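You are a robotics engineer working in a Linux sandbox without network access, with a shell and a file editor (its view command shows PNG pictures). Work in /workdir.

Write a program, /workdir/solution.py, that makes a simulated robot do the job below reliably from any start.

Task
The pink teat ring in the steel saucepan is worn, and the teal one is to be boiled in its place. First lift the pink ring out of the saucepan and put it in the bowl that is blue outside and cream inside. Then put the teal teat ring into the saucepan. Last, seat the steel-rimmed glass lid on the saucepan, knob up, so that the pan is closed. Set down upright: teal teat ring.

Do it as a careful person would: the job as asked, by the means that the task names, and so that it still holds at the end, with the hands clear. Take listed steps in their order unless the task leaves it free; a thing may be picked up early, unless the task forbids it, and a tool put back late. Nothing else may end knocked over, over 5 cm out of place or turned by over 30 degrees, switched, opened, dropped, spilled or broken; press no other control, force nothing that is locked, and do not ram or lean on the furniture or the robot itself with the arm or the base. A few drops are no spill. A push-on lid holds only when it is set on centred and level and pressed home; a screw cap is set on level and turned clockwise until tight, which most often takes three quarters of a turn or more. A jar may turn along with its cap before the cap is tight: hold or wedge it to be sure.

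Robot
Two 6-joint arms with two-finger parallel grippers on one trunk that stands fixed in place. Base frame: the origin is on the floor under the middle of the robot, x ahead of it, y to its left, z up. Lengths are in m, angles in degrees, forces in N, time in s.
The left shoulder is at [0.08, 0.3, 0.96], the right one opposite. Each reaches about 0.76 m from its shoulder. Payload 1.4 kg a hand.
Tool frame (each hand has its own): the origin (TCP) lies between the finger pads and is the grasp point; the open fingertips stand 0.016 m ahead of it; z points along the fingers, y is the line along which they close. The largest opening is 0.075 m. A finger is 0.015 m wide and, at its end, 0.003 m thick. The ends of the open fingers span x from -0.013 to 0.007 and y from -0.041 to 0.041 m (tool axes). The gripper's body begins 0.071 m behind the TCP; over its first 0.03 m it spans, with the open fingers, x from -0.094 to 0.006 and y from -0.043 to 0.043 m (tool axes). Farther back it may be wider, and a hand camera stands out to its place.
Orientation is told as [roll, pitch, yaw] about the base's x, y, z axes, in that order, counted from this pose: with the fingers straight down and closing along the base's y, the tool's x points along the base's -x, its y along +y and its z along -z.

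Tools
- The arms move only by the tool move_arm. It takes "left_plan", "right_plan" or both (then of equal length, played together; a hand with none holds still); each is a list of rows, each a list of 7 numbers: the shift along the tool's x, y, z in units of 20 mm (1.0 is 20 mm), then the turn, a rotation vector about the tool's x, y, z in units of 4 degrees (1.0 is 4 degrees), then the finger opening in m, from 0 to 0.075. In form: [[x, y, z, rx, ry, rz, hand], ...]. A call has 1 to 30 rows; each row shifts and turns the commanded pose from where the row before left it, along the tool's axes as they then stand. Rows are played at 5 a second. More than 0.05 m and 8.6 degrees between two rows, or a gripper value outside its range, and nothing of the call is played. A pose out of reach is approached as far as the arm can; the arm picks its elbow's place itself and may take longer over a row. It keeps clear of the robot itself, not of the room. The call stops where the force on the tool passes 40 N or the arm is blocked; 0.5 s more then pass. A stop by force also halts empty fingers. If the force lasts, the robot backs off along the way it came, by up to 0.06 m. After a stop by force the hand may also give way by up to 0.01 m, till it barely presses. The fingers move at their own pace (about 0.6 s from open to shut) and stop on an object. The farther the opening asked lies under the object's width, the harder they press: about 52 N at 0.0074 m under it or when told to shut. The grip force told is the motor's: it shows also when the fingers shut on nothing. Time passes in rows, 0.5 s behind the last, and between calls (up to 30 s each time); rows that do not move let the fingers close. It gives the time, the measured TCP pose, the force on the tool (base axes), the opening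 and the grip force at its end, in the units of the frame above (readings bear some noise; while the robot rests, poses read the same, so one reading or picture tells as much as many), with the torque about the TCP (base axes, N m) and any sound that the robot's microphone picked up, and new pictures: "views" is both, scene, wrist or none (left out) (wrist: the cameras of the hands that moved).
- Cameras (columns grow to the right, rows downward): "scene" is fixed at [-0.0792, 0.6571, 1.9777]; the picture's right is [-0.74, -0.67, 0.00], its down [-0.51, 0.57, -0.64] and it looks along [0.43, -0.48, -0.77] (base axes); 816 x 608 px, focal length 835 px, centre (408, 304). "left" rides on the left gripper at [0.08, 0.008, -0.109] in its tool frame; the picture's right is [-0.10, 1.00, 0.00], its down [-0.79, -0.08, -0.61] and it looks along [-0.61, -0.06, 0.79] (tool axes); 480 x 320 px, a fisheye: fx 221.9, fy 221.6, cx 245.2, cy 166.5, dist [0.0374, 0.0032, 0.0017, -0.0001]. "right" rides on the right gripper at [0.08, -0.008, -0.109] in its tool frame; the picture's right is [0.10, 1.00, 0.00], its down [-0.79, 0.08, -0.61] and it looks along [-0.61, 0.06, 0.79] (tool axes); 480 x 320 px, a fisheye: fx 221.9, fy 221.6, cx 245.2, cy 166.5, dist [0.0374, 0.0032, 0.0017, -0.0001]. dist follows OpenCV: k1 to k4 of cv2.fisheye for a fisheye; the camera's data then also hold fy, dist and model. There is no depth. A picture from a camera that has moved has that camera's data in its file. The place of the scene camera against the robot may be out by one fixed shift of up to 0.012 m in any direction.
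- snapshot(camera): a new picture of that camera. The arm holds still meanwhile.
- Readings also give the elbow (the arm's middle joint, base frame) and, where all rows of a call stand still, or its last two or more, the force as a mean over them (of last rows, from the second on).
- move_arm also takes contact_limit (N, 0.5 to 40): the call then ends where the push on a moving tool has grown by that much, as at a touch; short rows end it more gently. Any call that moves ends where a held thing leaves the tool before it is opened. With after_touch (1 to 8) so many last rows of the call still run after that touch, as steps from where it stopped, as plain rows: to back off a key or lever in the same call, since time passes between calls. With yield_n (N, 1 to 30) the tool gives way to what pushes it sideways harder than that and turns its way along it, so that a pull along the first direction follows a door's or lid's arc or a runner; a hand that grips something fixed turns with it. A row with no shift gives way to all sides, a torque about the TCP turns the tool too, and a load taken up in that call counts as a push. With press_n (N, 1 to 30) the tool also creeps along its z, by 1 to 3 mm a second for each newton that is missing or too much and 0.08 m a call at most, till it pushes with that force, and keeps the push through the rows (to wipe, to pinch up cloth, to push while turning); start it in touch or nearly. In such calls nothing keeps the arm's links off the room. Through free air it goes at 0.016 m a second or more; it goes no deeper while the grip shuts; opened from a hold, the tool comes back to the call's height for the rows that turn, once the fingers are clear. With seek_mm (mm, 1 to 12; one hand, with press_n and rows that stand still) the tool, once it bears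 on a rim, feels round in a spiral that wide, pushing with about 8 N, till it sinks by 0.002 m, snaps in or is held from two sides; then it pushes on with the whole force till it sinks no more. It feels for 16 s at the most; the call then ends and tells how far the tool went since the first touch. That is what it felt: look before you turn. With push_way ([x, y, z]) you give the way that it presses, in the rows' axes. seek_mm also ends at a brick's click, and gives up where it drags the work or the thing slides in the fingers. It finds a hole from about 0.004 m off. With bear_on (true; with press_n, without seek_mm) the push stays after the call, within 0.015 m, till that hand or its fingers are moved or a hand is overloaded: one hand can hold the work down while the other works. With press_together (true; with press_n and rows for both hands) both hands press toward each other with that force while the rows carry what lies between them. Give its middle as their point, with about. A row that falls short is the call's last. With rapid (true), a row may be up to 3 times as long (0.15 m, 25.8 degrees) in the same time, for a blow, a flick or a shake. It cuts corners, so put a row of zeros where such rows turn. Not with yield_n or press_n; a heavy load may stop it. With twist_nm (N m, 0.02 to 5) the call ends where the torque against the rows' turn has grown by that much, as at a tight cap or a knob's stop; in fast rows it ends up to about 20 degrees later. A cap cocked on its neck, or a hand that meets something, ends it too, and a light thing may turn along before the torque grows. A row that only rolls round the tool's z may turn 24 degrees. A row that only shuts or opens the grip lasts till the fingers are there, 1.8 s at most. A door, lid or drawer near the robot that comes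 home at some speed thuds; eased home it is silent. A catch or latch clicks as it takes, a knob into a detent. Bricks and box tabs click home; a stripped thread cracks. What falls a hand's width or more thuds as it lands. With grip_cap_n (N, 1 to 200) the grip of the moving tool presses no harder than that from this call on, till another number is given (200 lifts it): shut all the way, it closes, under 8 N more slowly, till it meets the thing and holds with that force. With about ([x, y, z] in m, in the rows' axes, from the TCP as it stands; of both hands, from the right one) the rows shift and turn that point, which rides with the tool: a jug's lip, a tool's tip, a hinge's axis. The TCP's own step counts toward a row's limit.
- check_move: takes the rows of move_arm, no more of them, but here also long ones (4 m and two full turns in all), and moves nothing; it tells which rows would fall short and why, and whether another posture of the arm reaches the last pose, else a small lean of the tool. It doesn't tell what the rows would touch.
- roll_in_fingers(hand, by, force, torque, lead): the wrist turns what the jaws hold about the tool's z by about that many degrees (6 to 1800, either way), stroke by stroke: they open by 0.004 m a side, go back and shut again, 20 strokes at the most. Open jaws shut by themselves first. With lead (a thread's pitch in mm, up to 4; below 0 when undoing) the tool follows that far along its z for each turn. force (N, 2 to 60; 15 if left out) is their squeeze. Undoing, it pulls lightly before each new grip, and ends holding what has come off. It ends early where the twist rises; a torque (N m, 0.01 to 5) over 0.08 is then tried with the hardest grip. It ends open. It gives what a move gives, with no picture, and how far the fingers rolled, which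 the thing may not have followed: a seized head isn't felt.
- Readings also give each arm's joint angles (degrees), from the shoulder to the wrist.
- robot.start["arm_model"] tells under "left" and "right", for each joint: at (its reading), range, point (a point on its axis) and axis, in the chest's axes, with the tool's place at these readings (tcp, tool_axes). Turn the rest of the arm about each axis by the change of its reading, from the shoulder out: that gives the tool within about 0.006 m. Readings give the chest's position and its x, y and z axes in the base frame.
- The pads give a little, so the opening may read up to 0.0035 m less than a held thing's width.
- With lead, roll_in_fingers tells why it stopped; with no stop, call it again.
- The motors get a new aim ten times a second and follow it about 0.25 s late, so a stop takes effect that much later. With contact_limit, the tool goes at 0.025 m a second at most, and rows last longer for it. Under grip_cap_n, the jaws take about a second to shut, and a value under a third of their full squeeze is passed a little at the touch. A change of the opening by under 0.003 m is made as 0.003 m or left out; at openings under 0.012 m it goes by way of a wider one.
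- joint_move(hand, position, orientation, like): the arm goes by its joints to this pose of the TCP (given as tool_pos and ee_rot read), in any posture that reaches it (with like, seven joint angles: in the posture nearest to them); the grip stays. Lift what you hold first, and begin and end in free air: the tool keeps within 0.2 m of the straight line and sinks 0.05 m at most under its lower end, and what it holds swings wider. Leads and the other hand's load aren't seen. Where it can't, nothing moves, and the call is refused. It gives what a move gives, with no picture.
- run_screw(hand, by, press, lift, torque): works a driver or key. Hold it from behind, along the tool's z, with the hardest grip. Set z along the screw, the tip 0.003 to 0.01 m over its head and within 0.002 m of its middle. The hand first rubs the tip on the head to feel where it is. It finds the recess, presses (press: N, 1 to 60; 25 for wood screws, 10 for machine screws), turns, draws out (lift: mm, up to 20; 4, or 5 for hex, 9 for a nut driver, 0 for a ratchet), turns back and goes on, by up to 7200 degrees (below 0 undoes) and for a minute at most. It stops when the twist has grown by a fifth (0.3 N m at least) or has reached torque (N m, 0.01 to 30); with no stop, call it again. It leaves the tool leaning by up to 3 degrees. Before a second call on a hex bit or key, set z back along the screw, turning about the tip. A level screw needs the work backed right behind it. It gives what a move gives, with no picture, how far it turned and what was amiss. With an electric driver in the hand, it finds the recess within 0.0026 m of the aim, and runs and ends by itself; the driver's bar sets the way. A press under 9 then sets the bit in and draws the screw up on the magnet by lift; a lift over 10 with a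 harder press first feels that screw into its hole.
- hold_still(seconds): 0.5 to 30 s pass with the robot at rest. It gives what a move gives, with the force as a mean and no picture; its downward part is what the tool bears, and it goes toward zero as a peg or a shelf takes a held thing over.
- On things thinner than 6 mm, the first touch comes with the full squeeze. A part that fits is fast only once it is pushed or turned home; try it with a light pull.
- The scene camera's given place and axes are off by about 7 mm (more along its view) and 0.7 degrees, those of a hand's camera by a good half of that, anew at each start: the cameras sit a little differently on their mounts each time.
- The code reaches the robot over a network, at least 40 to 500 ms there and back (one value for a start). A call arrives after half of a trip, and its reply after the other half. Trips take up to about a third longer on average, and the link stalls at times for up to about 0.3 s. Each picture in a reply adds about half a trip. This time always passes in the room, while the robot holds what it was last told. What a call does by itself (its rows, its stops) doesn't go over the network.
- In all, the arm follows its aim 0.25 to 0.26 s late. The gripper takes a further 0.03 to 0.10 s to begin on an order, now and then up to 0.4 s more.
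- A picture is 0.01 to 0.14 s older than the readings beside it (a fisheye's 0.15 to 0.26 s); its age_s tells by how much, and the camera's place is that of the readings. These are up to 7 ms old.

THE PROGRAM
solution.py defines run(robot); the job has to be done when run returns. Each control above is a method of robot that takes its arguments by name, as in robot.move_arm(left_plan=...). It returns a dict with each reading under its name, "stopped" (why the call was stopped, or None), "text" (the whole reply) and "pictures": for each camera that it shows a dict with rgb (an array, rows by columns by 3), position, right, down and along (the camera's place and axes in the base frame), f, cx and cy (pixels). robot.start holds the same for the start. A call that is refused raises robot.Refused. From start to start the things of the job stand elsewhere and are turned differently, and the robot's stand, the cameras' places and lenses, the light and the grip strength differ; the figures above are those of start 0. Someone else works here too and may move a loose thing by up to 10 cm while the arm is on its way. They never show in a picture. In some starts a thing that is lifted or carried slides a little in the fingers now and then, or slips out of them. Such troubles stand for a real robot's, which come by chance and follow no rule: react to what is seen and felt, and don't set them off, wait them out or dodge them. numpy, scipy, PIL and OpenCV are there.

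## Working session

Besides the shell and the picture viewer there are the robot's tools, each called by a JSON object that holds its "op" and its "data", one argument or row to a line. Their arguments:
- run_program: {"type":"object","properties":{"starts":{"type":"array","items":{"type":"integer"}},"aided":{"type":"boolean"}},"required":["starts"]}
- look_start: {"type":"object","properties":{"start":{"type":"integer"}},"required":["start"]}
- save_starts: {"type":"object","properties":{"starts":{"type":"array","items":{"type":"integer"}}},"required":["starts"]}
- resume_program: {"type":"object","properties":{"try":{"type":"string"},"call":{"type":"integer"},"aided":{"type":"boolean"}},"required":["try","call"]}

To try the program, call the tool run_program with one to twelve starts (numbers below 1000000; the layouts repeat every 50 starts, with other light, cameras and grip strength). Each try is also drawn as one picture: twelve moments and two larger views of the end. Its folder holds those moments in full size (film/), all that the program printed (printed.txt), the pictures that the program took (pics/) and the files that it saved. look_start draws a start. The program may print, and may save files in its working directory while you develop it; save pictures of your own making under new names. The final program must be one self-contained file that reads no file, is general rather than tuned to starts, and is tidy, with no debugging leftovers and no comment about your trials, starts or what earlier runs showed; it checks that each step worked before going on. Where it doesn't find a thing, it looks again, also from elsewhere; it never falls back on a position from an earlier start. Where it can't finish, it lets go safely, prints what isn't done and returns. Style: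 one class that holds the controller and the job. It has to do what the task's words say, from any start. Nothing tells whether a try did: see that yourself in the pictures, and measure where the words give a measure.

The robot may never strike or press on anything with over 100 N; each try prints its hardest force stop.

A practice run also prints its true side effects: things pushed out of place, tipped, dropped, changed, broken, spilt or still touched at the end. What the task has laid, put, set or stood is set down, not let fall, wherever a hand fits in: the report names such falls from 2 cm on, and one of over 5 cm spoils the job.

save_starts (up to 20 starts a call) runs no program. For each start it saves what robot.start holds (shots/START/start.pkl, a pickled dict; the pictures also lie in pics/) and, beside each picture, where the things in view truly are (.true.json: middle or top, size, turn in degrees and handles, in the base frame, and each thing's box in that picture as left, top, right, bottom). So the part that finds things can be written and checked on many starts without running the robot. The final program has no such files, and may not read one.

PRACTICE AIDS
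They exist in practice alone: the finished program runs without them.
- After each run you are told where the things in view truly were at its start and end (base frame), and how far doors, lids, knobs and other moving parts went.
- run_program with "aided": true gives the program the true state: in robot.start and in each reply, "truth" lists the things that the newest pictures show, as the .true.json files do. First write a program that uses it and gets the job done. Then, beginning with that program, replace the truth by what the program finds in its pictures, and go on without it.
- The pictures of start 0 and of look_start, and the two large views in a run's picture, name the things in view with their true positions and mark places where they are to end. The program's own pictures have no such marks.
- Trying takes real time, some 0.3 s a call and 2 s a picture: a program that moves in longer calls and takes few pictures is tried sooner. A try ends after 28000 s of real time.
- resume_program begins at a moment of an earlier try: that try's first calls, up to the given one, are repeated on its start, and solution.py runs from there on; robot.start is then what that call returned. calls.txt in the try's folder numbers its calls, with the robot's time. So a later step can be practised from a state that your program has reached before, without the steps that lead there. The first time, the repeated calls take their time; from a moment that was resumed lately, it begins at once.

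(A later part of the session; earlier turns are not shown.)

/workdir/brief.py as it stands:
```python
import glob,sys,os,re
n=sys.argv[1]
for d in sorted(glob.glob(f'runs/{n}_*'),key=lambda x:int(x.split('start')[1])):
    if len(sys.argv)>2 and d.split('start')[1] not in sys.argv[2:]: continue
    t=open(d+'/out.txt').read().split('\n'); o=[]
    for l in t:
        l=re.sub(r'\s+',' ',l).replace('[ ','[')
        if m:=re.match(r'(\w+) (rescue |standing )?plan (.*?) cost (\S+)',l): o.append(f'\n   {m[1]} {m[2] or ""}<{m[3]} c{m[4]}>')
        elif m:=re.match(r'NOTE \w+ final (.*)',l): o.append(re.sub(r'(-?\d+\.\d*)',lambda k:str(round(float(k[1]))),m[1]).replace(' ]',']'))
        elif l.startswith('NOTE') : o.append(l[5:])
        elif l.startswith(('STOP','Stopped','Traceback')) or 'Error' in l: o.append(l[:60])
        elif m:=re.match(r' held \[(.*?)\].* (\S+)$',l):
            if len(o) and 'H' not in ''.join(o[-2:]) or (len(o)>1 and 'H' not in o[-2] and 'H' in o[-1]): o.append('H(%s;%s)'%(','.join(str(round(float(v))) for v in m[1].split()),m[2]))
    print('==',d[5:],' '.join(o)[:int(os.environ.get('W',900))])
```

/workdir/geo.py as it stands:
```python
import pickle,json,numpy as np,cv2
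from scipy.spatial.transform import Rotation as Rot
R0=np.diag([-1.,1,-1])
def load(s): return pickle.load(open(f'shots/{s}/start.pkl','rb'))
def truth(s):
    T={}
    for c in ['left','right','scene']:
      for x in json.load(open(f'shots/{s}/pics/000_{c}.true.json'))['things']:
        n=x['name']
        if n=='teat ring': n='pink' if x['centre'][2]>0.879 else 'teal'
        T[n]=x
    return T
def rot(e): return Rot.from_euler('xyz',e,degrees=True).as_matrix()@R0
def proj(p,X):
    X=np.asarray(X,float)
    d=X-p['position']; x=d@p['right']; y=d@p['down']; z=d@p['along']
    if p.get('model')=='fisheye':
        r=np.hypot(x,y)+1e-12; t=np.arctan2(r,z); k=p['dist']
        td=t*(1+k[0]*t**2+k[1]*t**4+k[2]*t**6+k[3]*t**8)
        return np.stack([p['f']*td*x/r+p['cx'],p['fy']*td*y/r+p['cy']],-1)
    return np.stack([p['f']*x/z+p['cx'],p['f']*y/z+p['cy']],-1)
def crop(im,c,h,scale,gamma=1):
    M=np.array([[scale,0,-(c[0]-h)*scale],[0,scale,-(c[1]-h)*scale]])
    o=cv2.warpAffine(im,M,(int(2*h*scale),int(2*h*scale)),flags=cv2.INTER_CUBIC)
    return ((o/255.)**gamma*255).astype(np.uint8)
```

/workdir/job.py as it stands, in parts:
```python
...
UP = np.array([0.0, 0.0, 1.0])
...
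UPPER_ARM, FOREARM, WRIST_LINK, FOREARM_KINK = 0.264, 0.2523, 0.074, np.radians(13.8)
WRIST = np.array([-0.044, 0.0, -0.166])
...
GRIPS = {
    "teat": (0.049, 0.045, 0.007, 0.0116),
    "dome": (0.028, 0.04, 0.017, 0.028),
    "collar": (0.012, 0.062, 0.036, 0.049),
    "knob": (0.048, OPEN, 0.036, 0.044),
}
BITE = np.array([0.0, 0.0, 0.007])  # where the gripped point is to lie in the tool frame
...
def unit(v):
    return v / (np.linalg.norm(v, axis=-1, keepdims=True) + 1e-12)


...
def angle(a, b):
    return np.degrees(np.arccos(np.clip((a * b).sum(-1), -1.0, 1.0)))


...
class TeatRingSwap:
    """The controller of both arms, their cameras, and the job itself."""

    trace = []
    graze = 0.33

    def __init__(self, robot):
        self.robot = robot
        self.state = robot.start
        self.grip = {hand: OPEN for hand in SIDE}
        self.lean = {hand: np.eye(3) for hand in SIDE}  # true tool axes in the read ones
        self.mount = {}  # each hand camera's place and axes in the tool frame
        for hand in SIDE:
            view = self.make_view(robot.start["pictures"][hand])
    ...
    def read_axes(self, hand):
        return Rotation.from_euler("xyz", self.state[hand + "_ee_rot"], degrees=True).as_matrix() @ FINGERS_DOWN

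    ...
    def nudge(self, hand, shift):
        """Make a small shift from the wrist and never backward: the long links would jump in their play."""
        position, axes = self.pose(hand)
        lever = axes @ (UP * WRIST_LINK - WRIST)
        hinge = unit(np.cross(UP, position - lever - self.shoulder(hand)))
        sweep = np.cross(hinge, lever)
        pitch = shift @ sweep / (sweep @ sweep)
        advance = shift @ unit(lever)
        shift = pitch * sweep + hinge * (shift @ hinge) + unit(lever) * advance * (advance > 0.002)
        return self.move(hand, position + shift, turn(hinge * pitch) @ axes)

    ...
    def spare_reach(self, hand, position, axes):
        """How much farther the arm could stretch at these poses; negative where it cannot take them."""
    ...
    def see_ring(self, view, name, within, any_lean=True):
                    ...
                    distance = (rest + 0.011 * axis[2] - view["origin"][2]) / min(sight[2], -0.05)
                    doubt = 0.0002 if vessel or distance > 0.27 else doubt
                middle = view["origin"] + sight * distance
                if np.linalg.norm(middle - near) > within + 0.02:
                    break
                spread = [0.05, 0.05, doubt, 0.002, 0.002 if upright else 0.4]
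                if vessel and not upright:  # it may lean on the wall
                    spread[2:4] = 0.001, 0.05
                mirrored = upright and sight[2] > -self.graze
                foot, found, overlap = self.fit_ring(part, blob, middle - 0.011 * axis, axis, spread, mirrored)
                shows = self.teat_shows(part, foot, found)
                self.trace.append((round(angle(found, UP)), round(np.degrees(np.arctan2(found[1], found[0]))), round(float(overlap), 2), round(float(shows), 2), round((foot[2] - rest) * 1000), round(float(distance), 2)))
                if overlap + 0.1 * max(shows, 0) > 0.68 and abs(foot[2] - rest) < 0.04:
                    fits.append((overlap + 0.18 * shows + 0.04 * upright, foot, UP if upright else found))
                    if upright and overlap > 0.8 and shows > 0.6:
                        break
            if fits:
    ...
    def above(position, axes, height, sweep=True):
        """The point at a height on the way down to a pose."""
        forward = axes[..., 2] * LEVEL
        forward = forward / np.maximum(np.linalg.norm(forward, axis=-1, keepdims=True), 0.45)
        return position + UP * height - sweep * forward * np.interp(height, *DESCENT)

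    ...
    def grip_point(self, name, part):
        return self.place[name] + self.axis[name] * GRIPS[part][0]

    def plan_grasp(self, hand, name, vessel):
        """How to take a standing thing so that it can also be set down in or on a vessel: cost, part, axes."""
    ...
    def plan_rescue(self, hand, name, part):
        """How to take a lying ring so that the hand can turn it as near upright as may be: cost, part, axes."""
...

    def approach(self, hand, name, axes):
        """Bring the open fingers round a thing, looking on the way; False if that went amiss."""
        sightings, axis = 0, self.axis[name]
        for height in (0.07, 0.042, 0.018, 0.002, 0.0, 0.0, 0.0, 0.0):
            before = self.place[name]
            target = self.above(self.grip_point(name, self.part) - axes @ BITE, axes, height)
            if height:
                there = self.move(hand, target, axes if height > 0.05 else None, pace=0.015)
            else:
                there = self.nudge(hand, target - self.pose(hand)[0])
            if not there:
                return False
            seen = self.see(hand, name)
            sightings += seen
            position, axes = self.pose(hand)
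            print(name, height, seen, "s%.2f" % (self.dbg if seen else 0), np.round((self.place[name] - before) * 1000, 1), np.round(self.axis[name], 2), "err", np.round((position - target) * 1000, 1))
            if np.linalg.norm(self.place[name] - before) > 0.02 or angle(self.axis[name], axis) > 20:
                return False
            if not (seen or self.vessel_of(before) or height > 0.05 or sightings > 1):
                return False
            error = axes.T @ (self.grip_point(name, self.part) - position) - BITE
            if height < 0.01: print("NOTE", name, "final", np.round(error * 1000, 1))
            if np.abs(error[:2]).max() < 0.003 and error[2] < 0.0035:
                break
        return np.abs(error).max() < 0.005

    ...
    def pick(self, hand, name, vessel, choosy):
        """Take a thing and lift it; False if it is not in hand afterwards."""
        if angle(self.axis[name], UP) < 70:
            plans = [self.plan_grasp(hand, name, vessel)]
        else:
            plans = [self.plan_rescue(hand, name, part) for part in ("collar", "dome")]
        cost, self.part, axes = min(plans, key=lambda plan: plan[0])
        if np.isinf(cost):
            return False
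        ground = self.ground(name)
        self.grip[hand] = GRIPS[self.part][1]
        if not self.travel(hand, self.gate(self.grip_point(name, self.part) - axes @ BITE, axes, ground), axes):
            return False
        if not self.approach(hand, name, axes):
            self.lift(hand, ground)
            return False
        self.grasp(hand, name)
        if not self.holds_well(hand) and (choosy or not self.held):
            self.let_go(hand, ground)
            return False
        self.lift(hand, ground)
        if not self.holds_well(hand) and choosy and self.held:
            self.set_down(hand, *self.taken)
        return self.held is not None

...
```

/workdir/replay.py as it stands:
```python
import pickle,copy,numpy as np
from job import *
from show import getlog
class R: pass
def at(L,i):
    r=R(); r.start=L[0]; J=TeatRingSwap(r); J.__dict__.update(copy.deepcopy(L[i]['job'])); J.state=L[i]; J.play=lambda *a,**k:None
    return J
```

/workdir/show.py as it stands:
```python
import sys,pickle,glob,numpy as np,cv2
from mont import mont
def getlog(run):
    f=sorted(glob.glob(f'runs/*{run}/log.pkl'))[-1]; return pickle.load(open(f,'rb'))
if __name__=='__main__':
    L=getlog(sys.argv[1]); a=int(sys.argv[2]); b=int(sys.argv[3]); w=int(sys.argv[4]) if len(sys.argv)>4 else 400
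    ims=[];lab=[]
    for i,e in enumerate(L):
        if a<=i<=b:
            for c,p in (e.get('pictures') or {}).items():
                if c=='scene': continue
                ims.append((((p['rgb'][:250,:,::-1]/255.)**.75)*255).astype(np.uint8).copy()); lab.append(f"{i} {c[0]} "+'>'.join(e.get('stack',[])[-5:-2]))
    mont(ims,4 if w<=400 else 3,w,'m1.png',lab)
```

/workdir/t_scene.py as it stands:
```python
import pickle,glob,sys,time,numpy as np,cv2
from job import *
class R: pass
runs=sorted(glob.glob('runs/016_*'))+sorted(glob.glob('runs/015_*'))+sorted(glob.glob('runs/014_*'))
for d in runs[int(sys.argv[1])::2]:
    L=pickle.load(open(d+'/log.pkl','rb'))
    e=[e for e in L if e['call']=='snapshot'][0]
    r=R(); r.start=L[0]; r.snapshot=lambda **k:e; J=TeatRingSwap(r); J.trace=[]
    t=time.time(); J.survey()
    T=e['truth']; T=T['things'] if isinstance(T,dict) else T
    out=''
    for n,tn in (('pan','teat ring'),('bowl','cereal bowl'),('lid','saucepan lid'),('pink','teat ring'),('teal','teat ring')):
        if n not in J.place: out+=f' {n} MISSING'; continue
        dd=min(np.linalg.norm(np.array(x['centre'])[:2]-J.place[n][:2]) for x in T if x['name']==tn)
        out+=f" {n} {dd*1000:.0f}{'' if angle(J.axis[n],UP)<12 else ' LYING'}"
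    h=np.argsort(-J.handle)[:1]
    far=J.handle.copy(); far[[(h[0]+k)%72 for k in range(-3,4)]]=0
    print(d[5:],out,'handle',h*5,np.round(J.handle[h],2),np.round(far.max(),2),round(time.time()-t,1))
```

View /workdir/m1.png

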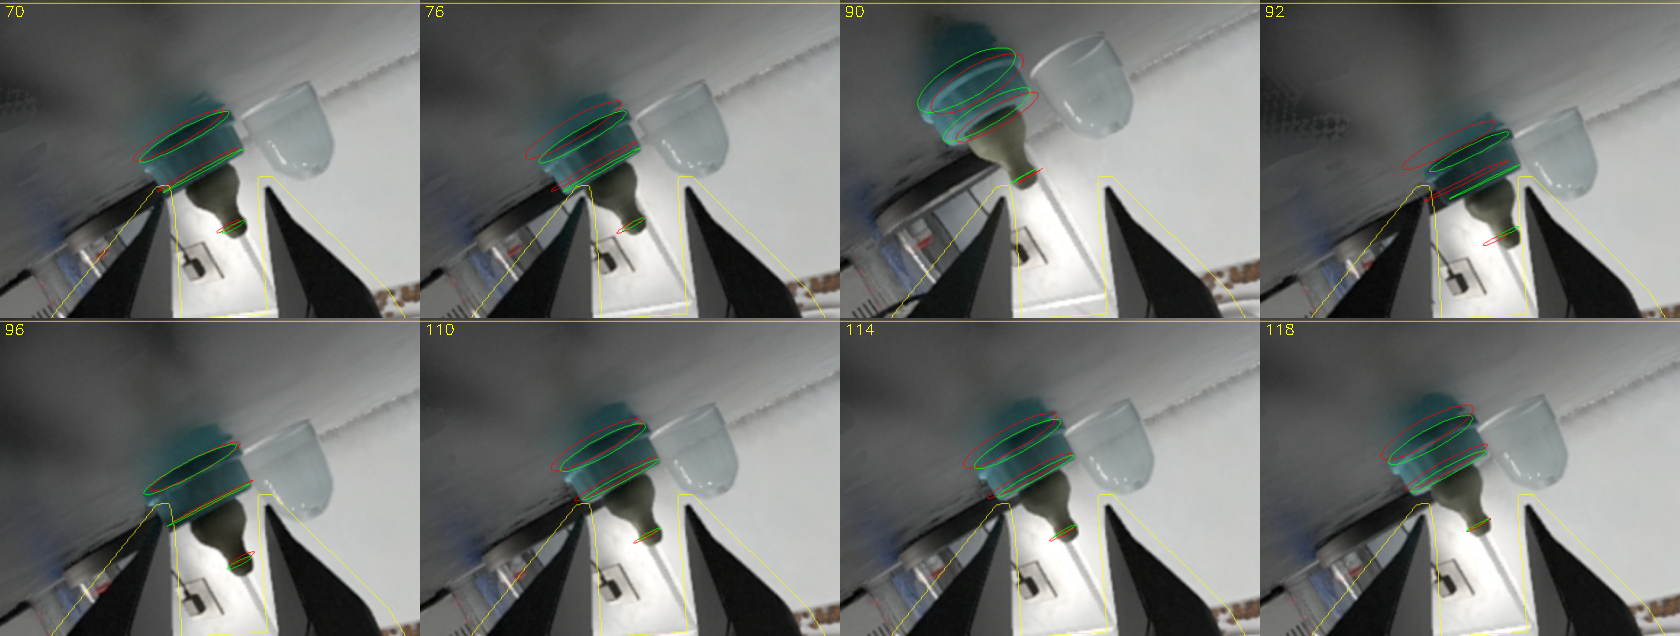

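```bash
cd /workdir && python - <<'E'
s=open('job.py').read()
s=s.replace("    trace = []\n    graze = 0.33\n","    trace = []\n")
s=s.replace("mirrored = upright and sight[2] > -self.graze","mirrored = upright and sight[2] > -0.33")
s=s.replace('''        lever = axes @ (UP * WRIST_LINK - WRIST)
''','''        lever = self.read_axes(hand) @ (UP * WRIST_LINK - WRIST)
''')
s=s.replace('''        advance = shift @ unit(lever)
''','''        advance = min(shift @ unit(lever), self.spare_reach(hand, position, axes) - 0.006)
''')
s=s.replace('''    def approach(self, hand, name, axes):
        """Bring the open fingers round a thing, looking on the way; False if that went amiss."""
        sightings, axis = 0, self.axis[name]
        for height in (0.07, 0.042, 0.018, 0.002, 0.0, 0.0, 0.0, 0.0):
            before = self.place[name]
            target = self.above(self.grip_point(name, self.part) - axes @ BITE, axes, height)
''','''    def choose_grip(self, hand, name, vessel):
        """Settle by which part to take a thing: the tool axes for it, or None where it is out of reach."""
        if angle(self.axis[name], UP) < 70:
            plans = [self.plan_grasp(hand, name, vessel)]
        else:
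            plans = [self.plan_rescue(hand, name, part) for part in ("collar", "dome")]
        cost, self.part, axes = min(plans, key=lambda plan: plan[0])
        self.grip[hand] = GRIPS[self.part][1]
        return axes if np.isfinite(cost) else None

    def approach(self, hand, name, vessel, axes):
        """Bring the open fingers round a thing, looking on the way; False if that went amiss."""
        sightings, axis = 0, self.axis[name]
        for step, height in enumerate((0.07, 0.07, 0.042, 0.018, 0.002, 0.0, 0.0, 0.0, 0.0)):
            before = self.place[name]
            if step == 1:  # from near, the thing may turn out too far off for these axes
                if self.spare_reach(hand, self.grip_point(name, self.part) - axes @ BITE, axes) > 0.011:
                    continue
                axes = self.choose_grip(hand, name, vessel)
                if axes is None:
                    return False
            target = self.above(self.grip_point(name, self.part) - axes @ BITE, axes, height)
''')
s=s.replace('''        if angle(self.axis[name], UP) < 70:
            plans = [self.plan_grasp(hand, name, vessel)]
        else:
            plans = [self.plan_rescue(hand, name, part) for part in ("collar", "dome")]
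        cost, self.part, axes = min(plans, key=lambda plan: plan[0])
        if np.isinf(cost):
            return False
        ground = self.ground(name)
        self.grip[hand] = GRIPS[self.part][1]
        if not self.travel''','''        axes, ground = self.choose_grip(hand, name, vessel), self.ground(name)
        if axes is None:
            return False
        if not self.travel''')
s=s.replace("if not self.approach(hand, name, axes):","if not self.approach(hand, name, vessel, axes):")
open('job.py','w').write(s)
E
cat > t_far.py <<'E'
from t_scene import *
for s in [0,37,13]:
  for e in (-.008,0,.008,.016):
    J=mk(geo.load(s)); T=geo.truth(s); P=tpos(T); P['teal']=np.array(T['teal']['centre'])+[e,0,0]
    J.place={n:np.r_[p[:2],.85] for n,p in P.items()}; J.axis={n:UP for n in P}; J.handle[0]=1; print(s,e,end=' ')
    J.plan_grasp('left','teal','pan')
E
python t_far.py
```

```text
Traceback (most recent call last):
  File "/workdir/t_far.py", line 1, in <module>
    from t_scene import *
  File "/workdir/t_scene.py", line 5, in <module>
    for d in runs[int(sys.argv[1])::2]:
                      ~~~~~~~~^^^
IndexError: list index out of range
```

```bash
cd /workdir && head -20 t_scene.py; cat > t_far.py <<'E'
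from replay import *
import geo
for s in [0,37,13]:
  for e in (-.008,0,.008,.016):
    r=R(); r.start=geo.load(s); J=TeatRingSwap(r); T=geo.truth(s)
    P={'pan':np.array(T['saucepan']['centre'])-[.083,0,0],'lid':np.array(T['saucepan lid']['centre']),'teal':np.array(T['teal']['centre'])+[e,0,0]}
    J.place={n:np.r_[p[:2],.85] for n,p in P.items()}; J.axis={n:UP for n in P}; J.handle[0]=1; print(s,e,end=' ')
    J.plan_grasp('left','teal','pan')
E
python t_far.py
```

```text
import pickle,glob,sys,time,numpy as np,cv2
from job import *
class R: pass
runs=sorted(glob.glob('runs/016_*'))+sorted(glob.glob('runs/015_*'))+sorted(glob.glob('runs/014_*'))
for d in runs[int(sys.argv[1])::2]:
    L=pickle.load(open(d+'/log.pkl','rb'))
    e=[e for e in L if e['call']=='snapshot'][0]
    r=R(); r.start=L[0]; r.snapshot=lambda **k:e; J=TeatRingSwap(r); J.trace=[]
    t=time.time(); J.survey()
    T=e['truth']; T=T['things'] if isinstance(T,dict) else T
    out=''
    for n,tn in (('pan','teat ring'),('bowl','cereal bowl'),('lid','saucepan lid'),('pink','teat ring'),('teal','teat ring')):
        if n not in J.place: out+=f' {n} MISSING'; continue
        dd=min(np.linalg.norm(np.array(x['centre'])[:2]-J.place[n][:2]) for x in T if x['name']==tn)
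        out+=f" {n} {dd*1000:.0f}{'' if angle(J.axis[n],UP)<12 else ' LYING'}"
    h=np.argsort(-J.handle)[:1]
    far=J.handle.copy(); far[[(h[0]+k)%72 for k in range(-3,4)]]=0
    print(d[5:],out,'handle',h*5,np.round(J.handle[h],2),np.round(far.max(),2),round(time.time()-t,1))
0 -0.008 teal plan 0.0 68.0 -40.0 cost 49.4 reach 0.0093 room 0.0138
0 0 teal plan 0.0 70.0 -45.0 cost 64.9 reach 0.0075 room 0.0122
0 0.008 teal plan 0.0 72.0 -45.0 cost 88.9 reach 0.0041 room 0.0087
0 0.016 teal plan -20.0 78.0 45.0 cost 98.9 reach 0.0083 room 0.0051
37 -0.008 teal plan -10.0 68.0 35.0 cost 33.9 reach 0.0165 room 0.0163
37 0 teal plan -10.0 70.0 35.0 cost 37.9 reach 0.0140 room 0.0141
37 0.008 teal plan -10.0 72.0 40.0 cost 45.2 reach 0.0124 room 0.0141
37 0.016 teal plan -10.0 74.0 45.0 cost 54.0 reach 0.0103 room 0.0148
13 -0.008 teal plan 0.0 64.0 10.0 cost 23.7 reach 0.0144 room 0.0119
13 0 teal plan -10.0 66.0 30.0 cost 28.5 reach 0.0169 room 0.0165
13 0.008 teal plan -10.0 68.0 30.0 cost 31.2 reach 0.0146 room 0.0147
13 0.016 teal plan -10.0 70.0 35.0 cost 38.3 reach 0.0134 room 0.0141
```

{"op": "run_program", "data": {
  "starts": [213,350,387,367,374,382,400,330],
  "aided": true
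}}

```text
start 213: the program ran to its end; ended at 252 s after 145 calls; force stops 0; side effects: none; picture: runs/021_start213/film.png
truly, at the start (base frame, m): teat ring middle [0.55, 0.03, 0.881], turned -90.0 degrees; cereal bowl middle [0.541, -0.344, 0.884], turned -93.0 degrees; teat ring middle [0.782, 0.23, 0.876], turned -57.0 degrees; saucepan middle [0.633, 0.03, 0.899], turned 0.0 degrees; saucepan lid middle [0.548, 0.348, 0.879], turned 71.0 degrees; kitchen scale tare button middle [0.682, -0.379, 0.869], slid to -0.0 (shut 0.0, open 0.002); top drawer middle [0.599, 0.197, 0.706], slid to 0.0 (shut 0.0, open 0.38); kitchen scale middle [0.765, -0.32, 0.859], turned -87.0 degrees; teat cover middle [0.687, 0.583, 0.875], turned -90.0 degrees; pan cupboard left door middle [0.419, -0.286, 0.454], turned to 0.0 degrees (shut 0.0, open 100.0)
truly, at the end (base frame, m): teat ring middle [0.538, -0.344, 0.884], turned -131.0 degrees; cereal bowl middle [0.541, -0.344, 0.884], turned -93.0 degrees; teat ring middle [0.54, 0.029, 0.881], turned -65.0 degrees; saucepan middle [0.633, 0.03, 0.899], turned 0.0 degrees; saucepan lid middle [0.55, 0.03, 0.965], turned 37.0 degrees
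truly, parts that move: kitchen scale tare button slides from 0 (shut) to 2 (open) mm: -0 at the start, -0 to -0 on the way, -0 at the end; top drawer slides from 0 (shut) to 380 (open) mm: 0 at the start, 0 to 0 on the way, 0 at the end; pan cupboard left door turns from 0 (shut) to 100 (open) degrees: 0 at the start, 0 to 0 on the way, 0 at the end; microwave door turns from 0 (shut) to 100 (open) degrees: 0 at the start, 0 to 0 on the way, 0 at the end; kettle switch turns from 0 (shut) to 14 (open) degrees: 0 at the start, 0 to 0 on the way, 0 at the end; kettle lid turns from 0 (shut) to 85 (open) degrees: -0 at the start, -0 to -0 on the way, -0 at the end

start 350: the program ran to its end; ended at 259 s after 184 calls; force stops 0; side effects: none; picture: runs/021_start350/film.png
truly, at the start (base frame, m): teat ring middle [0.55, 0.08, 0.881], turned -90.0 degrees; cereal bowl middle [0.507, -0.217, 0.884], turned 0.0 degrees; teat ring middle [0.802, 0.216, 0.876], turned -11.0 degrees; saucepan middle [0.633, 0.08, 0.899], turned 0.0 degrees; saucepan lid middle [0.62, 0.315, 0.879], turned -136.0 degrees; top drawer middle [0.599, 0.247, 0.706], slid to 0.0 (shut 0.0, open 0.38); kitchen scale tare button middle [0.682, -0.329, 0.869], slid to -0.0 (shut 0.0, open 0.002); teat cover middle [0.687, 0.633, 0.875], turned -90.0 degrees; pan cupboard left door middle [0.419, -0.236, 0.454], turned to 0.0 degrees (shut 0.0, open 100.0)
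truly, at the end (base frame, m): teat ring middle [0.5, -0.219, 0.884], turned -120.0 degrees; cereal bowl middle [0.507, -0.217, 0.884], turned 0.0 degrees; teat ring middle [0.546, 0.084, 0.881], turned -61.0 degrees; saucepan middle [0.633, 0.08, 0.899], turned 0.0 degrees; saucepan lid middle [0.551, 0.08, 0.965], turned -159.0 degrees
truly, parts that move: top drawer slides from 0 (shut) to 380 (open) mm: 0 at the start, 0 to 0 on the way, 0 at the end; kitchen scale tare button slides from 0 (shut) to 2 (open) mm: -0 at the start, -0 to -0 on the way, -0 at the end; pan cupboard left door turns from 0 (shut) to 100 (open) degrees: 0 at the start, 0 to 0 on the way, 0 at the end; microwave door turns from 0 (shut) to 100 (open) degrees: 0 at the start, 0 to 0 on the way, 0 at the end; kettle switch turns from 0 (shut) to 14 (open) degrees: 0 at the start, 0 to 0 on the way, 0 at the end; kettle lid turns from 0 (shut) to 85 (open) degrees: -0 at the start, -0 to -0 on the way, -0 at the end; middle drawer slides from 0 (shut) to 380 (open) mm: 0 at the start, 0 to 0 on the way, 0 at the end

start 387: the program ran to its end; ended at 295 s after 202 calls; force stops 0; side effects: none; picture: runs/021_start387/film.png
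truly, at the start (base frame, m): teat ring middle [0.55, -0.02, 0.881], turned -90.0 degrees; cereal bowl middle [0.514, -0.356, 0.884], turned 70.0 degrees; teat ring middle [0.781, 0.13, 0.876], turned 52.0 degrees; saucepan middle [0.633, -0.02, 0.899], turned 0.0 degrees; saucepan lid middle [0.564, 0.289, 0.879], turned 49.0 degrees; top drawer middle [0.599, 0.147, 0.706], slid to 0.0 (shut 0.0, open 0.38); teat cover middle [0.687, 0.533, 0.875], turned -90.0 degrees; kitchen scale tare button middle [0.682, -0.429, 0.869], slid to -0.0 (shut 0.0, open 0.002); pan cupboard left door middle [0.419, -0.336, 0.454], turned to 0.0 degrees (shut 0.0, open 100.0)
truly, at the end (base frame, m): teat ring middle [0.512, -0.354, 0.884], turned -128.0 degrees; cereal bowl middle [0.514, -0.356, 0.884], turned 70.0 degrees; teat ring middle [0.542, -0.018, 0.881], turned 68.0 degrees; saucepan middle [0.633, -0.02, 0.899], turned 0.0 degrees; saucepan lid middle [0.551, -0.02, 0.965], turned 16.0 degrees
truly, parts that move: top drawer slides from 0 (shut) to 380 (open) mm: 0 at the start, 0 to 0 on the way, 0 at the end; kitchen scale tare button slides from 0 (shut) to 2 (open) mm: -0 at the start, -0 to -0 on the way, -0 at the end; pan cupboard left door turns from 0 (shut) to 100 (open) degrees: 0 at the start, 0 to 0 on the way, 0 at the end; microwave door turns from 0 (shut) to 100 (open) degrees: 0 at the start, 0 to 0 on the way, 0 at the end; kettle switch turns from 0 (shut) to 14 (open) degrees: 0 at the start, 0 to 0 on the way, 0 at the end; kettle lid turns from 0 (shut) to 85 (open) degrees: -0 at the start, -0 to -0 on the way, -0 at the end

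start 367: the program ran to its end; ended at 219 s after 147 calls; force stops 0; side effects: none; picture: runs/021_start367/film.png
truly, at the start (base frame, m): teat ring middle [0.55, -0.02, 0.881], turned -90.0 degrees; cereal bowl middle [0.492, -0.274, 0.884], turned -97.0 degrees; teat ring middle [0.762, 0.122, 0.876], turned -16.0 degrees; saucepan middle [0.633, -0.02, 0.899], turned 0.0 degrees; saucepan lid middle [0.642, 0.286, 0.879], turned -6.0 degrees; top drawer middle [0.599, 0.147, 0.706], slid to 0.0 (shut 0.0, open 0.38); teat cover middle [0.687, 0.533, 0.875], turned -90.0 degrees; pan cupboard left door middle [0.419, -0.336, 0.454], turned to 0.0 degrees (shut 0.0, open 100.0)
truly, at the end (base frame, m): teat ring middle [0.491, -0.275, 0.884], turned -116.0 degrees; cereal bowl middle [0.492, -0.274, 0.884], turned -97.0 degrees; teat ring middle [0.544, -0.019, 0.881], turned -38.0 degrees; saucepan middle [0.633, -0.02, 0.899], turned 0.0 degrees; saucepan lid middle [0.551, -0.02, 0.966], turned -38.0 degrees
truly, parts that move: top drawer slides from 0 (shut) to 380 (open) mm: 0 at the start, 0 to 0 on the way, 0 at the end; pan cupboard left door turns from 0 (shut) to 100 (open) degrees: 0 at the start, 0 to 0 on the way, 0 at the end; kitchen scale tare button slides from 0 (shut) to 2 (open) mm: -0 at the start, -0 to -0 on the way, -0 at the end; kettle switch turns from 0 (shut) to 14 (open) degrees: 0 at the start, 0 to 0 on the way, 0 at the end; kettle lid turns from 0 (shut) to 85 (open) degrees: -0 at the start, -0 to -0 on the way, -0 at the end; middle drawer slides from 0 (shut) to 380 (open) mm: 0 at the start, 0 to 0 on the way, 0 at the end

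start 374: the program ran to its end; ended at 179 s after 114 calls; force stops 0; side effects: none; picture: runs/021_start374/film.png
truly, at the start (base frame, m): teat ring middle [0.55, 0.03, 0.881], turned -90.0 degrees; cereal bowl middle [0.477, -0.199, 0.884], turned -6.0 degrees; teat ring middle [0.777, 0.219, 0.876], turned -149.0 degrees; saucepan middle [0.633, 0.03, 0.899], turned 0.0 degrees; saucepan lid middle [0.55, 0.374, 0.879], turned 86.0 degrees; top drawer middle [0.599, 0.197, 0.706], slid to 0.0 (shut 0.0, open 0.38); teat cover middle [0.687, 0.583, 0.875], turned -90.0 degrees; pan cupboard left door middle [0.419, -0.286, 0.454], turned to 0.0 degrees (shut 0.0, open 100.0)
truly, at the end (base frame, m): teat ring middle [0.477, -0.199, 0.884], turned -111.0 degrees; cereal bowl middle [0.477, -0.199, 0.884], turned -6.0 degrees; teat ring middle [0.552, 0.035, 0.881], turned -172.0 degrees; saucepan middle [0.633, 0.03, 0.899], turned 0.0 degrees; saucepan lid middle [0.551, 0.03, 0.966], turned 40.0 degrees
truly, parts that move: top drawer slides from 0 (shut) to 380 (open) mm: 0 at the start, 0 to 0 on the way, 0 at the end; pan cupboard left door turns from 0 (shut) to 100 (open) degrees: 0 at the start, 0 to 0 on the way, 0 at the end; kitchen scale tare button slides from 0 (shut) to 2 (open) mm: -0 at the start, -0 to -0 on the way, -0 at the end; kettle switch turns from 0 (shut) to 14 (open) degrees: 0 at the start, 0 to 0 on the way, 0 at the end; kettle lid turns from 0 (shut) to 85 (open) degrees: -0 at the start, -0 to -0 on the way, -0 at the end

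start 382: the program ran to its end; ended at 177 s after 118 calls; force stops 0; side effects: none; picture: runs/021_start382/film.png
truly, at the start (base frame, m): teat ring middle [0.55, -0.02, 0.881], turned -90.0 degrees; cereal bowl middle [0.463, -0.23, 0.884], turned -85.0 degrees; teat ring middle [0.779, 0.182, 0.876], turned 128.0 degrees; saucepan middle [0.633, -0.02, 0.899], turned 0.0 degrees; saucepan lid middle [0.485, 0.287, 0.879], turned -94.0 degrees; top drawer middle [0.599, 0.147, 0.706], slid to 0.0 (shut 0.0, open 0.38); teat cover middle [0.687, 0.533, 0.875], turned -90.0 degrees; kitchen scale tare button middle [0.682, -0.429, 0.869], slid to -0.0 (shut 0.0, open 0.002); pan cupboard left door middle [0.419, -0.336, 0.454], turned to 0.0 degrees (shut 0.0, open 100.0)
truly, at the end (base frame, m): teat ring middle [0.464, -0.23, 0.884], turned -110.0 degrees; cereal bowl middle [0.463, -0.23, 0.884], turned -85.0 degrees; teat ring middle [0.547, -0.014, 0.881], turned 110.0 degrees; saucepan middle [0.633, -0.02, 0.899], turned 0.0 degrees; saucepan lid middle [0.551, -0.02, 0.965], turned -126.0 degrees
truly, parts that move: top drawer slides from 0 (shut) to 380 (open) mm: 0 at the start, 0 to 0 on the way, 0 at the end; kitchen scale tare button slides from 0 (shut) to 2 (open) mm: -0 at the start, -0 to -0 on the way, -0 at the end; pan cupboard left door turns from 0 (shut) to 100 (open) degrees: 0 at the start, 0 to 0 on the way, 0 at the end; kettle switch turns from 0 (shut) to 14 (open) degrees: 0 at the start, 0 to 0 on the way, 0 at the end; kettle lid turns from 0 (shut) to 85 (open) degrees: -0 at the start, -0 to -0 on the way, -0 at the end

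start 400: the program ran to its end; ended at 284 s after 180 calls; force stops 0; side effects: teat ring was dragged, not carried; picture: runs/021_start400/film.png
truly, at the start (base frame, m): teat ring middle [0.55, 0.08, 0.881], turned -90.0 degrees; cereal bowl middle [0.507, -0.217, 0.884], turned 0.0 degrees; teat ring middle [0.802, 0.216, 0.876], turned -11.0 degrees; saucepan middle [0.633, 0.08, 0.899], turned 0.0 degrees; saucepan lid middle [0.62, 0.315, 0.879], turned -136.0 degrees; top drawer middle [0.599, 0.247, 0.706], slid to 0.0 (shut 0.0, open 0.38); kitchen scale tare button middle [0.682, -0.329, 0.869], slid to -0.0 (shut 0.0, open 0.002); teat cover middle [0.687, 0.633, 0.875], turned -90.0 degrees; pan cupboard left door middle [0.419, -0.236, 0.454], turned to 0.0 degrees (shut 0.0, open 100.0)
truly, at the end (base frame, m): teat ring middle [0.499, -0.22, 0.884], turned -117.0 degrees; cereal bowl middle [0.507, -0.217, 0.884], turned 0.0 degrees; teat ring middle [0.825, 0.198, 0.876], turned -12.0 degrees; saucepan middle [0.633, 0.08, 0.899], turned 0.0 degrees; saucepan lid middle [0.62, 0.315, 0.879], turned -136.0 degrees
truly, parts that move: top drawer slides from 0 (shut) to 380 (open) mm: 0 at the start, 0 to 0 on the way, 0 at the end; kitchen scale tare button slides from 0 (shut) to 2 (open) mm: -0 at the start, -0 to -0 on the way, -0 at the end; pan cupboard left door turns from 0 (shut) to 100 (open) degrees: 0 at the start, 0 to 0 on the way, 0 at the end; microwave door turns from 0 (shut) to 100 (open) degrees: 0 at the start, 0 to 0 on the way, 0 at the end; kettle switch turns from 0 (shut) to 14 (open) degrees: 0 at the start, 0 to 0 on the way, 0 at the end

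start 330: the program ran to its end; ended at 206 s after 135 calls; force stops 0; side effects: none; picture: runs/021_start330/film.png
truly, at the start (base frame, m): teat ring middle [0.5, -0.02, 0.881], turned -90.0 degrees; cereal bowl middle [0.457, -0.247, 0.884], turned 174.0 degrees; teat ring middle [0.689, 0.163, 0.876], turned -134.0 degrees; saucepan middle [0.583, -0.02, 0.899], turned 0.0 degrees; saucepan lid middle [0.42, 0.214, 0.879], turned -2.0 degrees; top drawer middle [0.549, 0.147, 0.706], slid to 0.0 (shut 0.0, open 0.38); kitchen scale tare button middle [0.632, -0.429, 0.869], slid to -0.0 (shut 0.0, open 0.002); teat cover middle [0.637, 0.533, 0.875], turned -90.0 degrees; kitchen scale middle [0.715, -0.37, 0.859], turned -87.0 degrees; pan cupboard left door middle [0.369, -0.336, 0.454], turned to 0.0 degrees (shut 0.0, open 100.0)
truly, at the end (base frame, m): teat ring middle [0.457, -0.245, 0.884], turned -115.0 degrees; cereal bowl middle [0.457, -0.247, 0.884], turned 174.0 degrees; teat ring middle [0.499, -0.014, 0.881], turned -159.0 degrees; saucepan middle [0.583, -0.02, 0.899], turned 0.0 degrees; saucepan lid middle [0.5, -0.021, 0.966], turned -27.0 degrees; kitchen scale tare button middle [0.632, -0.429, 0.869], slid to -0.0 (shut 0.0, open 0.002)
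truly, parts that move: top drawer slides from 0 (shut) to 380 (open) mm: 0 at the start, 0 to 0 on the way, 0 at the end; kitchen scale tare button slides from 0 (shut) to 2 (open) mm: -0 at the start, -0 to -0 on the way, -0 at the end; pan cupboard left door turns from 0 (shut) to 100 (open) degrees: 0 at the start, 0 to 0 on the way, 0 at the end; kettle switch turns from 0 (shut) to 14 (open) degrees: 0 at the start, 0 to 0 on the way, 0 at the end; middle drawer slides from 0 (shut) to 380 (open) mm: 0 at the start, 0 to 0 on the way, 0 at the end
```

```bash
cd /workdir && W=1500 python brief.py 021; grep -a -A60 "^teal plan" runs/021_start400/out.txt | grep -v -E "^(locate|check)" | head -60 | cut -c1-140
```

```text
== 021_start213 
   pink <0.0 36.0 0.0 c3.6> [0 -1 3] H(4,0,8;0.0099) H(4,0,9;0.009) 
   teal <-20.0 66.0 30.0 c29.8> 
   teal <-10.0 68.0 30.0 c32.4> [-5 5 3] [3 1 0] [4 0 -1] [0 2 0] not firm 0.0032 0.0065 0.0121 
   teal <-10.0 66.0 30.0 c31.8> 
   teal <-10.0 68.0 35.0 c36.6> [-6 6 4] [1 0 1] H(4,0,11;0.0109) H(4,0,9;0.0099) 
   lid <0.0 44.0 0.0 c4.4> [2 -1 4] [1 0 -1] H(2,0,6;0.04) H(2,0,6;0.04)
== 021_start330 
   pink <0.0 24.0 0.0 c2.4> [-7 -2 -1] [3 -2 -4] not firm 0.0019 0.0021 0.0126 
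   pink <0.0 24.0 0.0 c2.4> [-1 -1 3] H(0,0,10;0.0097) H(0,0,11;0.0097) 
   teal <0.0 44.0 0.0 c10.4> [-6 2 4] [5 1 1] [1 2 0] H(1,0,7;0.0103) H(0,0,8;0.0103) 
   lid <0.0 38.0 0.0 c3.8> [-1 0 2] H(-1,0,8;0.0403) H(0,0,9;0.0403)
== 021_start350 
   pink <0.0 42.0 0.0 c9.7> [-2 1 5] [3 0 -1] H(2,0,4;0.0099) H(2,0,4;0.0099) 
   teal <0.0 68.0 -40.0 c48.0> 
   teal <20.0 58.0 -25.0 c26.6> [4 -1 0] [-1 -3 -1] H(-3,-1,11;0.0109) H(-3,-1,12;0.0109) 
   lid <0.0 36.0 0.0 c3.6> [-1 -1 1] H(2,0,7;0.04) STOPPED 113 stopped in row 7 (left hand): the held thing lef lost lid 
   lid <0.0 36.0 0.0 c3.6> [-1 -1 2] H(1,0,9;0.04) STOPPED 133 stopped in row 9 (left hand): the held thing lef lost lid 
   lid <0.0 36.0 0.0 c3.6> [-1 -1 2] H(2,0,9;0.04) STOPPED 153 stopped in row 7 (left hand): the held thing lef lost lid 
   lid <0.0 36.0 0.0 c3.6> [0 -2 2] H(1,0,8;0.04) H(0,0,8;0.04)
== 021_start367 
   pink <0.0 32.0 0.0 c3.2> [2 0 2] H(3,0,9;0.0101) H(3,0,9;0.0101) 
   teal <10.0 64.0 -25.0 c26.7> 
   teal <0.0 66.0 -35.0 c34.8> 
   teal <0.0 44.0 0.0 c10.4> [-4 1 3] [4 0 2] [2 -1 1] H(-6,0,2;0.0207) not firm -0.0059 0.0023 0.0207 
   teal <0.0 44.0 0.0 c10.4> [-4 0 2] [2 0 1] H(1,-1,4;0.0097) H(1,0,4;0.0097) 
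   lid <0.0 48.0 0.0 c4.8> [0 0 2] H(5,0,8;0.0402) H(5,0,7;0.0402)
== 021_start374 
   pink <0.0 36.0 0.0 c3.6> [2 0 1] H(6,0,6;0.0089) H(5,0,6;0.0089) 
   teal <0.0 62.0 5.0 c15.2> [-6 2 4] [3 1 0] H(0,0,5;0.0105) H(0,0,7;0.0102) 
   lid <0.0 40.0 0.0 c4.0> [2 -1 3] H(5,0,9;0.04) H(6,0,11;0.0398)
== 021_start382 
   pink <0.0 32.0 0.0 c3.2> [0 0 2] H(4,0,9;0.0097) H(4,0,10;0.0097) 
   teal <0.0 64.0 15.0 c22.8> 
   teal <0.0 66.0 25.0 c24.3> [3 -1 0] [-3 1 2] H(-1,1,9;0.0101) H(-1,0,9;0.0101) 
   lid <0.0 44.0 0.0 c4.6> [-7 0 2] [2 0 0] H(3,0,6;0.0403) H(3,0,6;0.0403)
== 021_start387 
   pink <0.0 30.0 0.0 c3.0> [1 -1 3] H(3,0,9;0.0102) H(2,0,11;0.0102) 
   teal <0.0 70.0 35.0 c36.5> [0 -2 2] H(7,1,1;0.0126) not firm 0.0066 0.0011 0.0126 
   teal <0.0 70.0 35.0 c38.0> [-3 -1 1] not firm -0.0001 0.0077 0.0132 
   teal <0.0 72.0 40.0 c42.2> [1 -3 4] [-2 -1 0] H(6,2,-2;0.0142) not firm 0.0055 -0.0021 0.0142 
   teal <0.0 72.0 40.0 c43.5> [1 -5 3] [-2 1 -1] H(2,0,7;0.0121) not firm 0.0024 0.0067 0.0121 
   teal <-10.0 74.0 45.0 c50.6> [3 -3 2] not firm 0.0009 0.0078 0.0139 
   teal <-10.0 74.0 45.0 c52.5> [3 -3 3] [0 1 0] not firm 0.0007 0.006 0.0145 H(4,0,8;0.01) H(4,0,8;0.01) 
   lid <0.0 46.0 0.0 c4.6> [1 -2 3] H(3,0,9;0.0401) H(3,0,9;0.0401)
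== 021_start400 
   pink <0.0 40.0 0.0 c9.5> 
   pink <0.0 40.0 0.0 c10.4> [0 0 2] H(0,0,6;0.0106) H(0,0,7;0.0106) 
   teal <0.0 68.0 -40.0 c43.4> [-1 0 0] STOPPED 69 stopped in row 1 (left hand): the held thing left lost teal 
   teal <0.0 68.0 -40.0 c53.5> 
   teal <0.0 68.0 -40.0 c53.5> [2 4 13] [-3 -3 4] [0 -1 6] [-5 -5 2] [-5 -2 11] 
   teal <0.0 68.0 -40.0 c61.0> 
   teal <0.0 68.0 -40.0 c56.6> [0 0 5] [-6 -5 4] [-2 -3 -1] [-1 -2 0] not firm 0.0024 0.0068 0.0121 
   teal <0.0 70.0 -40.0 c68.9> 
   teal <0.0 72.0 -45.0 c68.5> [3 4 2] [-1 0 2] not firm 0.0005 0.0075 0.0125 
   teal <-10.0 72.0 45.0 c106.7> 
   teal <-20.0 78.0 45.0 c111.8> [2 0 0] not firm 0.004 0.0053 0.0128 
   teal <-20.0 10.0 -45.0 cinf> 
   teal <-20.0 10.0 -45.0 cinf> 
   teal <-20.0 10.0 -45.0 cinf> 
   teal <-20.0 10.0 -45.0 cinf> 
   teal <-20.0 10.0 -45.0 cinf> 
   teal <-20.0 10.0 -45.0 cinf> Stopped: the teal could not be set down in its place. Not do
teal plan 0.0 68.0 -40.0 cost 43.4 reach 0.0124 room 0.0143
teal 0.07 True s1.15 [1.  0.9 3.6] [0. 0. 1.] err [ 1.3 -0.4  2.5]
teal 0.042 True s1.16 [0.1 1.1 0.9] [0. 0. 1.] err [-0.7  0.1 -3. ]
teal 0.018 True s1.20 [ 4.8  1.8 -0. ] [0. 0. 1.] err [ 0.6 -0.   2.9]
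teal 0.002 True s1.18 [-0.7 -0.5  1.4] [0. 0. 1.] err [ 0.  -1.1 -1.4]
NOTE teal final [-1.  -0.3  0.3]
STOPPED 69 stopped in row 1 (left hand): the held thing left the tool; the commanded pose is now the measured one
NOTE lost teal
teal plan 0.0 68.0 -40.0 cost 53.5 reach 0.0087 room 0.0126
teal 0.07 True s1.15 [1.3 1.7 3.5] [0. 0. 1.] err [ 2.3 -1.4  8.7]
teal plan 0.0 68.0 -40.0 cost 53.5 reach 0.0073 room 0.0142
teal 0.07 True s1.16 [0.3 1.8 0.3] [0. 0. 1.] err [ 1.1 -0.9 -2.5]
teal 0.042 True s1.16 [0.7 1.4 0.3] [0. 0. 1.] err [-1.9  0.1 -1.5]
teal 0.018 True s1.01 [3.2 1.6 0.9] [0. 0. 1.] err [ 0.6 -0.6 -0.5]
teal 0.002 True s1.19 [ 9.7  0.9 -0.4] [0. 0. 1.] err [0.5 0.6 6.3]
NOTE teal final [ 2.4  3.8 12.9]
teal 0.0 True s1.19 [-7.2 -0.5  1.7] [0. 0. 1.] err [-13.    0.6  -0.5]
NOTE teal final [-3.2 -3.2  4.5]
teal 0.0 True s1.18 [ 2.5 -0.3 -0.2] [0. 0. 1.] err [-3.4  1.   1. ]
NOTE teal final [-0.5 -1.1  6.1]
teal 0.0 True s1.19 [-0.6 -0.3  1.6] [0. 0. 1.] err [-4.6  1.  -4.5]
NOTE teal final [-5.  -5.2  1.6]
teal 0.0 True s1.18 [ 9.8 -0.1 -0.6] [0. 0. 1.] err [-2.7  0.4 -1.6]
NOTE teal final [-4.7 -2.5 11.3]
teal plan 0.0 68.0 -40.0 cost 61.0 reach 0.0049 room 0.0143
teal 0.07 True s1.15 [-1.4  3.2  3.6] [0. 0. 1.] err [ 2.4 -0.3  4.2]
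teal plan 0.0 68.0 -40.0 cost 56.6 reach 0.0062 room 0.0143
teal 0.07 True s1.15 [0.8 0.1 1. ] [0. 0. 1.] err [  0.8  -0.3 -12.1]
teal 0.042 True s1.16 [-1.8  0.9  0. ] [0. 0. 1.] err [-0.7  0.6 11.8]
teal 0.018 True s1.19 [5.1 0.4 0. ] [0. 0. 1.] err [-0.3  0.6  1.8]
teal 0.002 True s1.17 [4.4 0.1 5.1] [0. 0. 1.] err [0.8 0.6 4.4]
NOTE teal final [-0.3 -0.4  5.2]
teal 0.0 True s1.19 [ 1.8 -0.4 -2.4] [0. 0. 1.] err [-4.5  0.5 -7.9]
NOTE teal final [-5.6 -5.   3.9]
teal 0.0 True s1.18 [-3.4 -0.3  0.8] [0. 0. 1.] err [-3.9  0.8 -3. ]
NOTE teal final [-2.1 -3.1 -0.7]
teal 0.0 True s1.17 [ 1.  -0.  -0.5] [0. 0. 1.] err [ 0.4  0.9 -1.8]
NOTE teal final [-0.6 -1.5  0.3]
  held not seen
NOTE not firm 0.0024 0.0068 0.0121
teal plan 0.0 70.0 -40.0 cost 68.9 reach 0.0074 room 0.0093
teal 0.07 True s1.15 [0.1 2.7 3.5] [0. 0. 1.] err [ 0.8 -0.7  2.1]
teal plan 0.0 72.0 -45.0 cost 68.5 reach 0.0123 room 0.0087
teal 0.07 True s1.16 [0.3 0.  1.5] [0. 0. 1.] err [ -0.8  -0.7 -13.8]
teal 0.042 True s1.16 [-1.2  1.4  0. ] [0. 0. 1.] err [ 0.4  1.7 11.1]
teal 0.018 True s1.03 [6.7 2.1 0.1] [0. 0. 1.] err [-0.5  0.8 -1.9]
teal 0.002 False s0.00 [0. 0. 0.] [0. 0. 1.] err [ 0.7 -0.7  2.8]
NOTE teal final [2.8 3.6 2.1]
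teal 0.0 False s0.00 [0. 0. 0.] [0. 0. 1.] err [-2.3 -0.2  0.2]
NOTE teal final [-0.8 -0.1  2.2]
  held not seen
NOTE not firm 0.0005 0.0075 0.0125
teal plan -10.0 72.0 45.0 cost 106.7 reach 0.0031 room 0.0063
teal 0.07 True s1.13 [4.2 5.6 6.4] [0. 0. 1.] err [ 2.5 -0.2  6.4]
teal plan -20.0 78.0 45.0 cost 111.8 reach 0.0055 room 0.0044
teal 0.07 True s1.14 [-2.4  2.1  0.8] [0. 0. 1.] err [0.1 0.6 0.4]
teal 0.042 True s1.15 [ 0.1 -6.6 -0.7] [0. 0. 1.] err [-1.6  3.7 -4.6]
teal 0.018 True s1.15 [-1.9  0.4  0.1] [0. 0. 1.] err [ 2.1 -0.6  3.4]
teal 0.002 True s1.12 [-0.9  0.9  0.5] [0. 0. 1.] err [ 0.  -1.2 -0.4]
NOTE teal final [ 1.8  0.2 -0.2]
```

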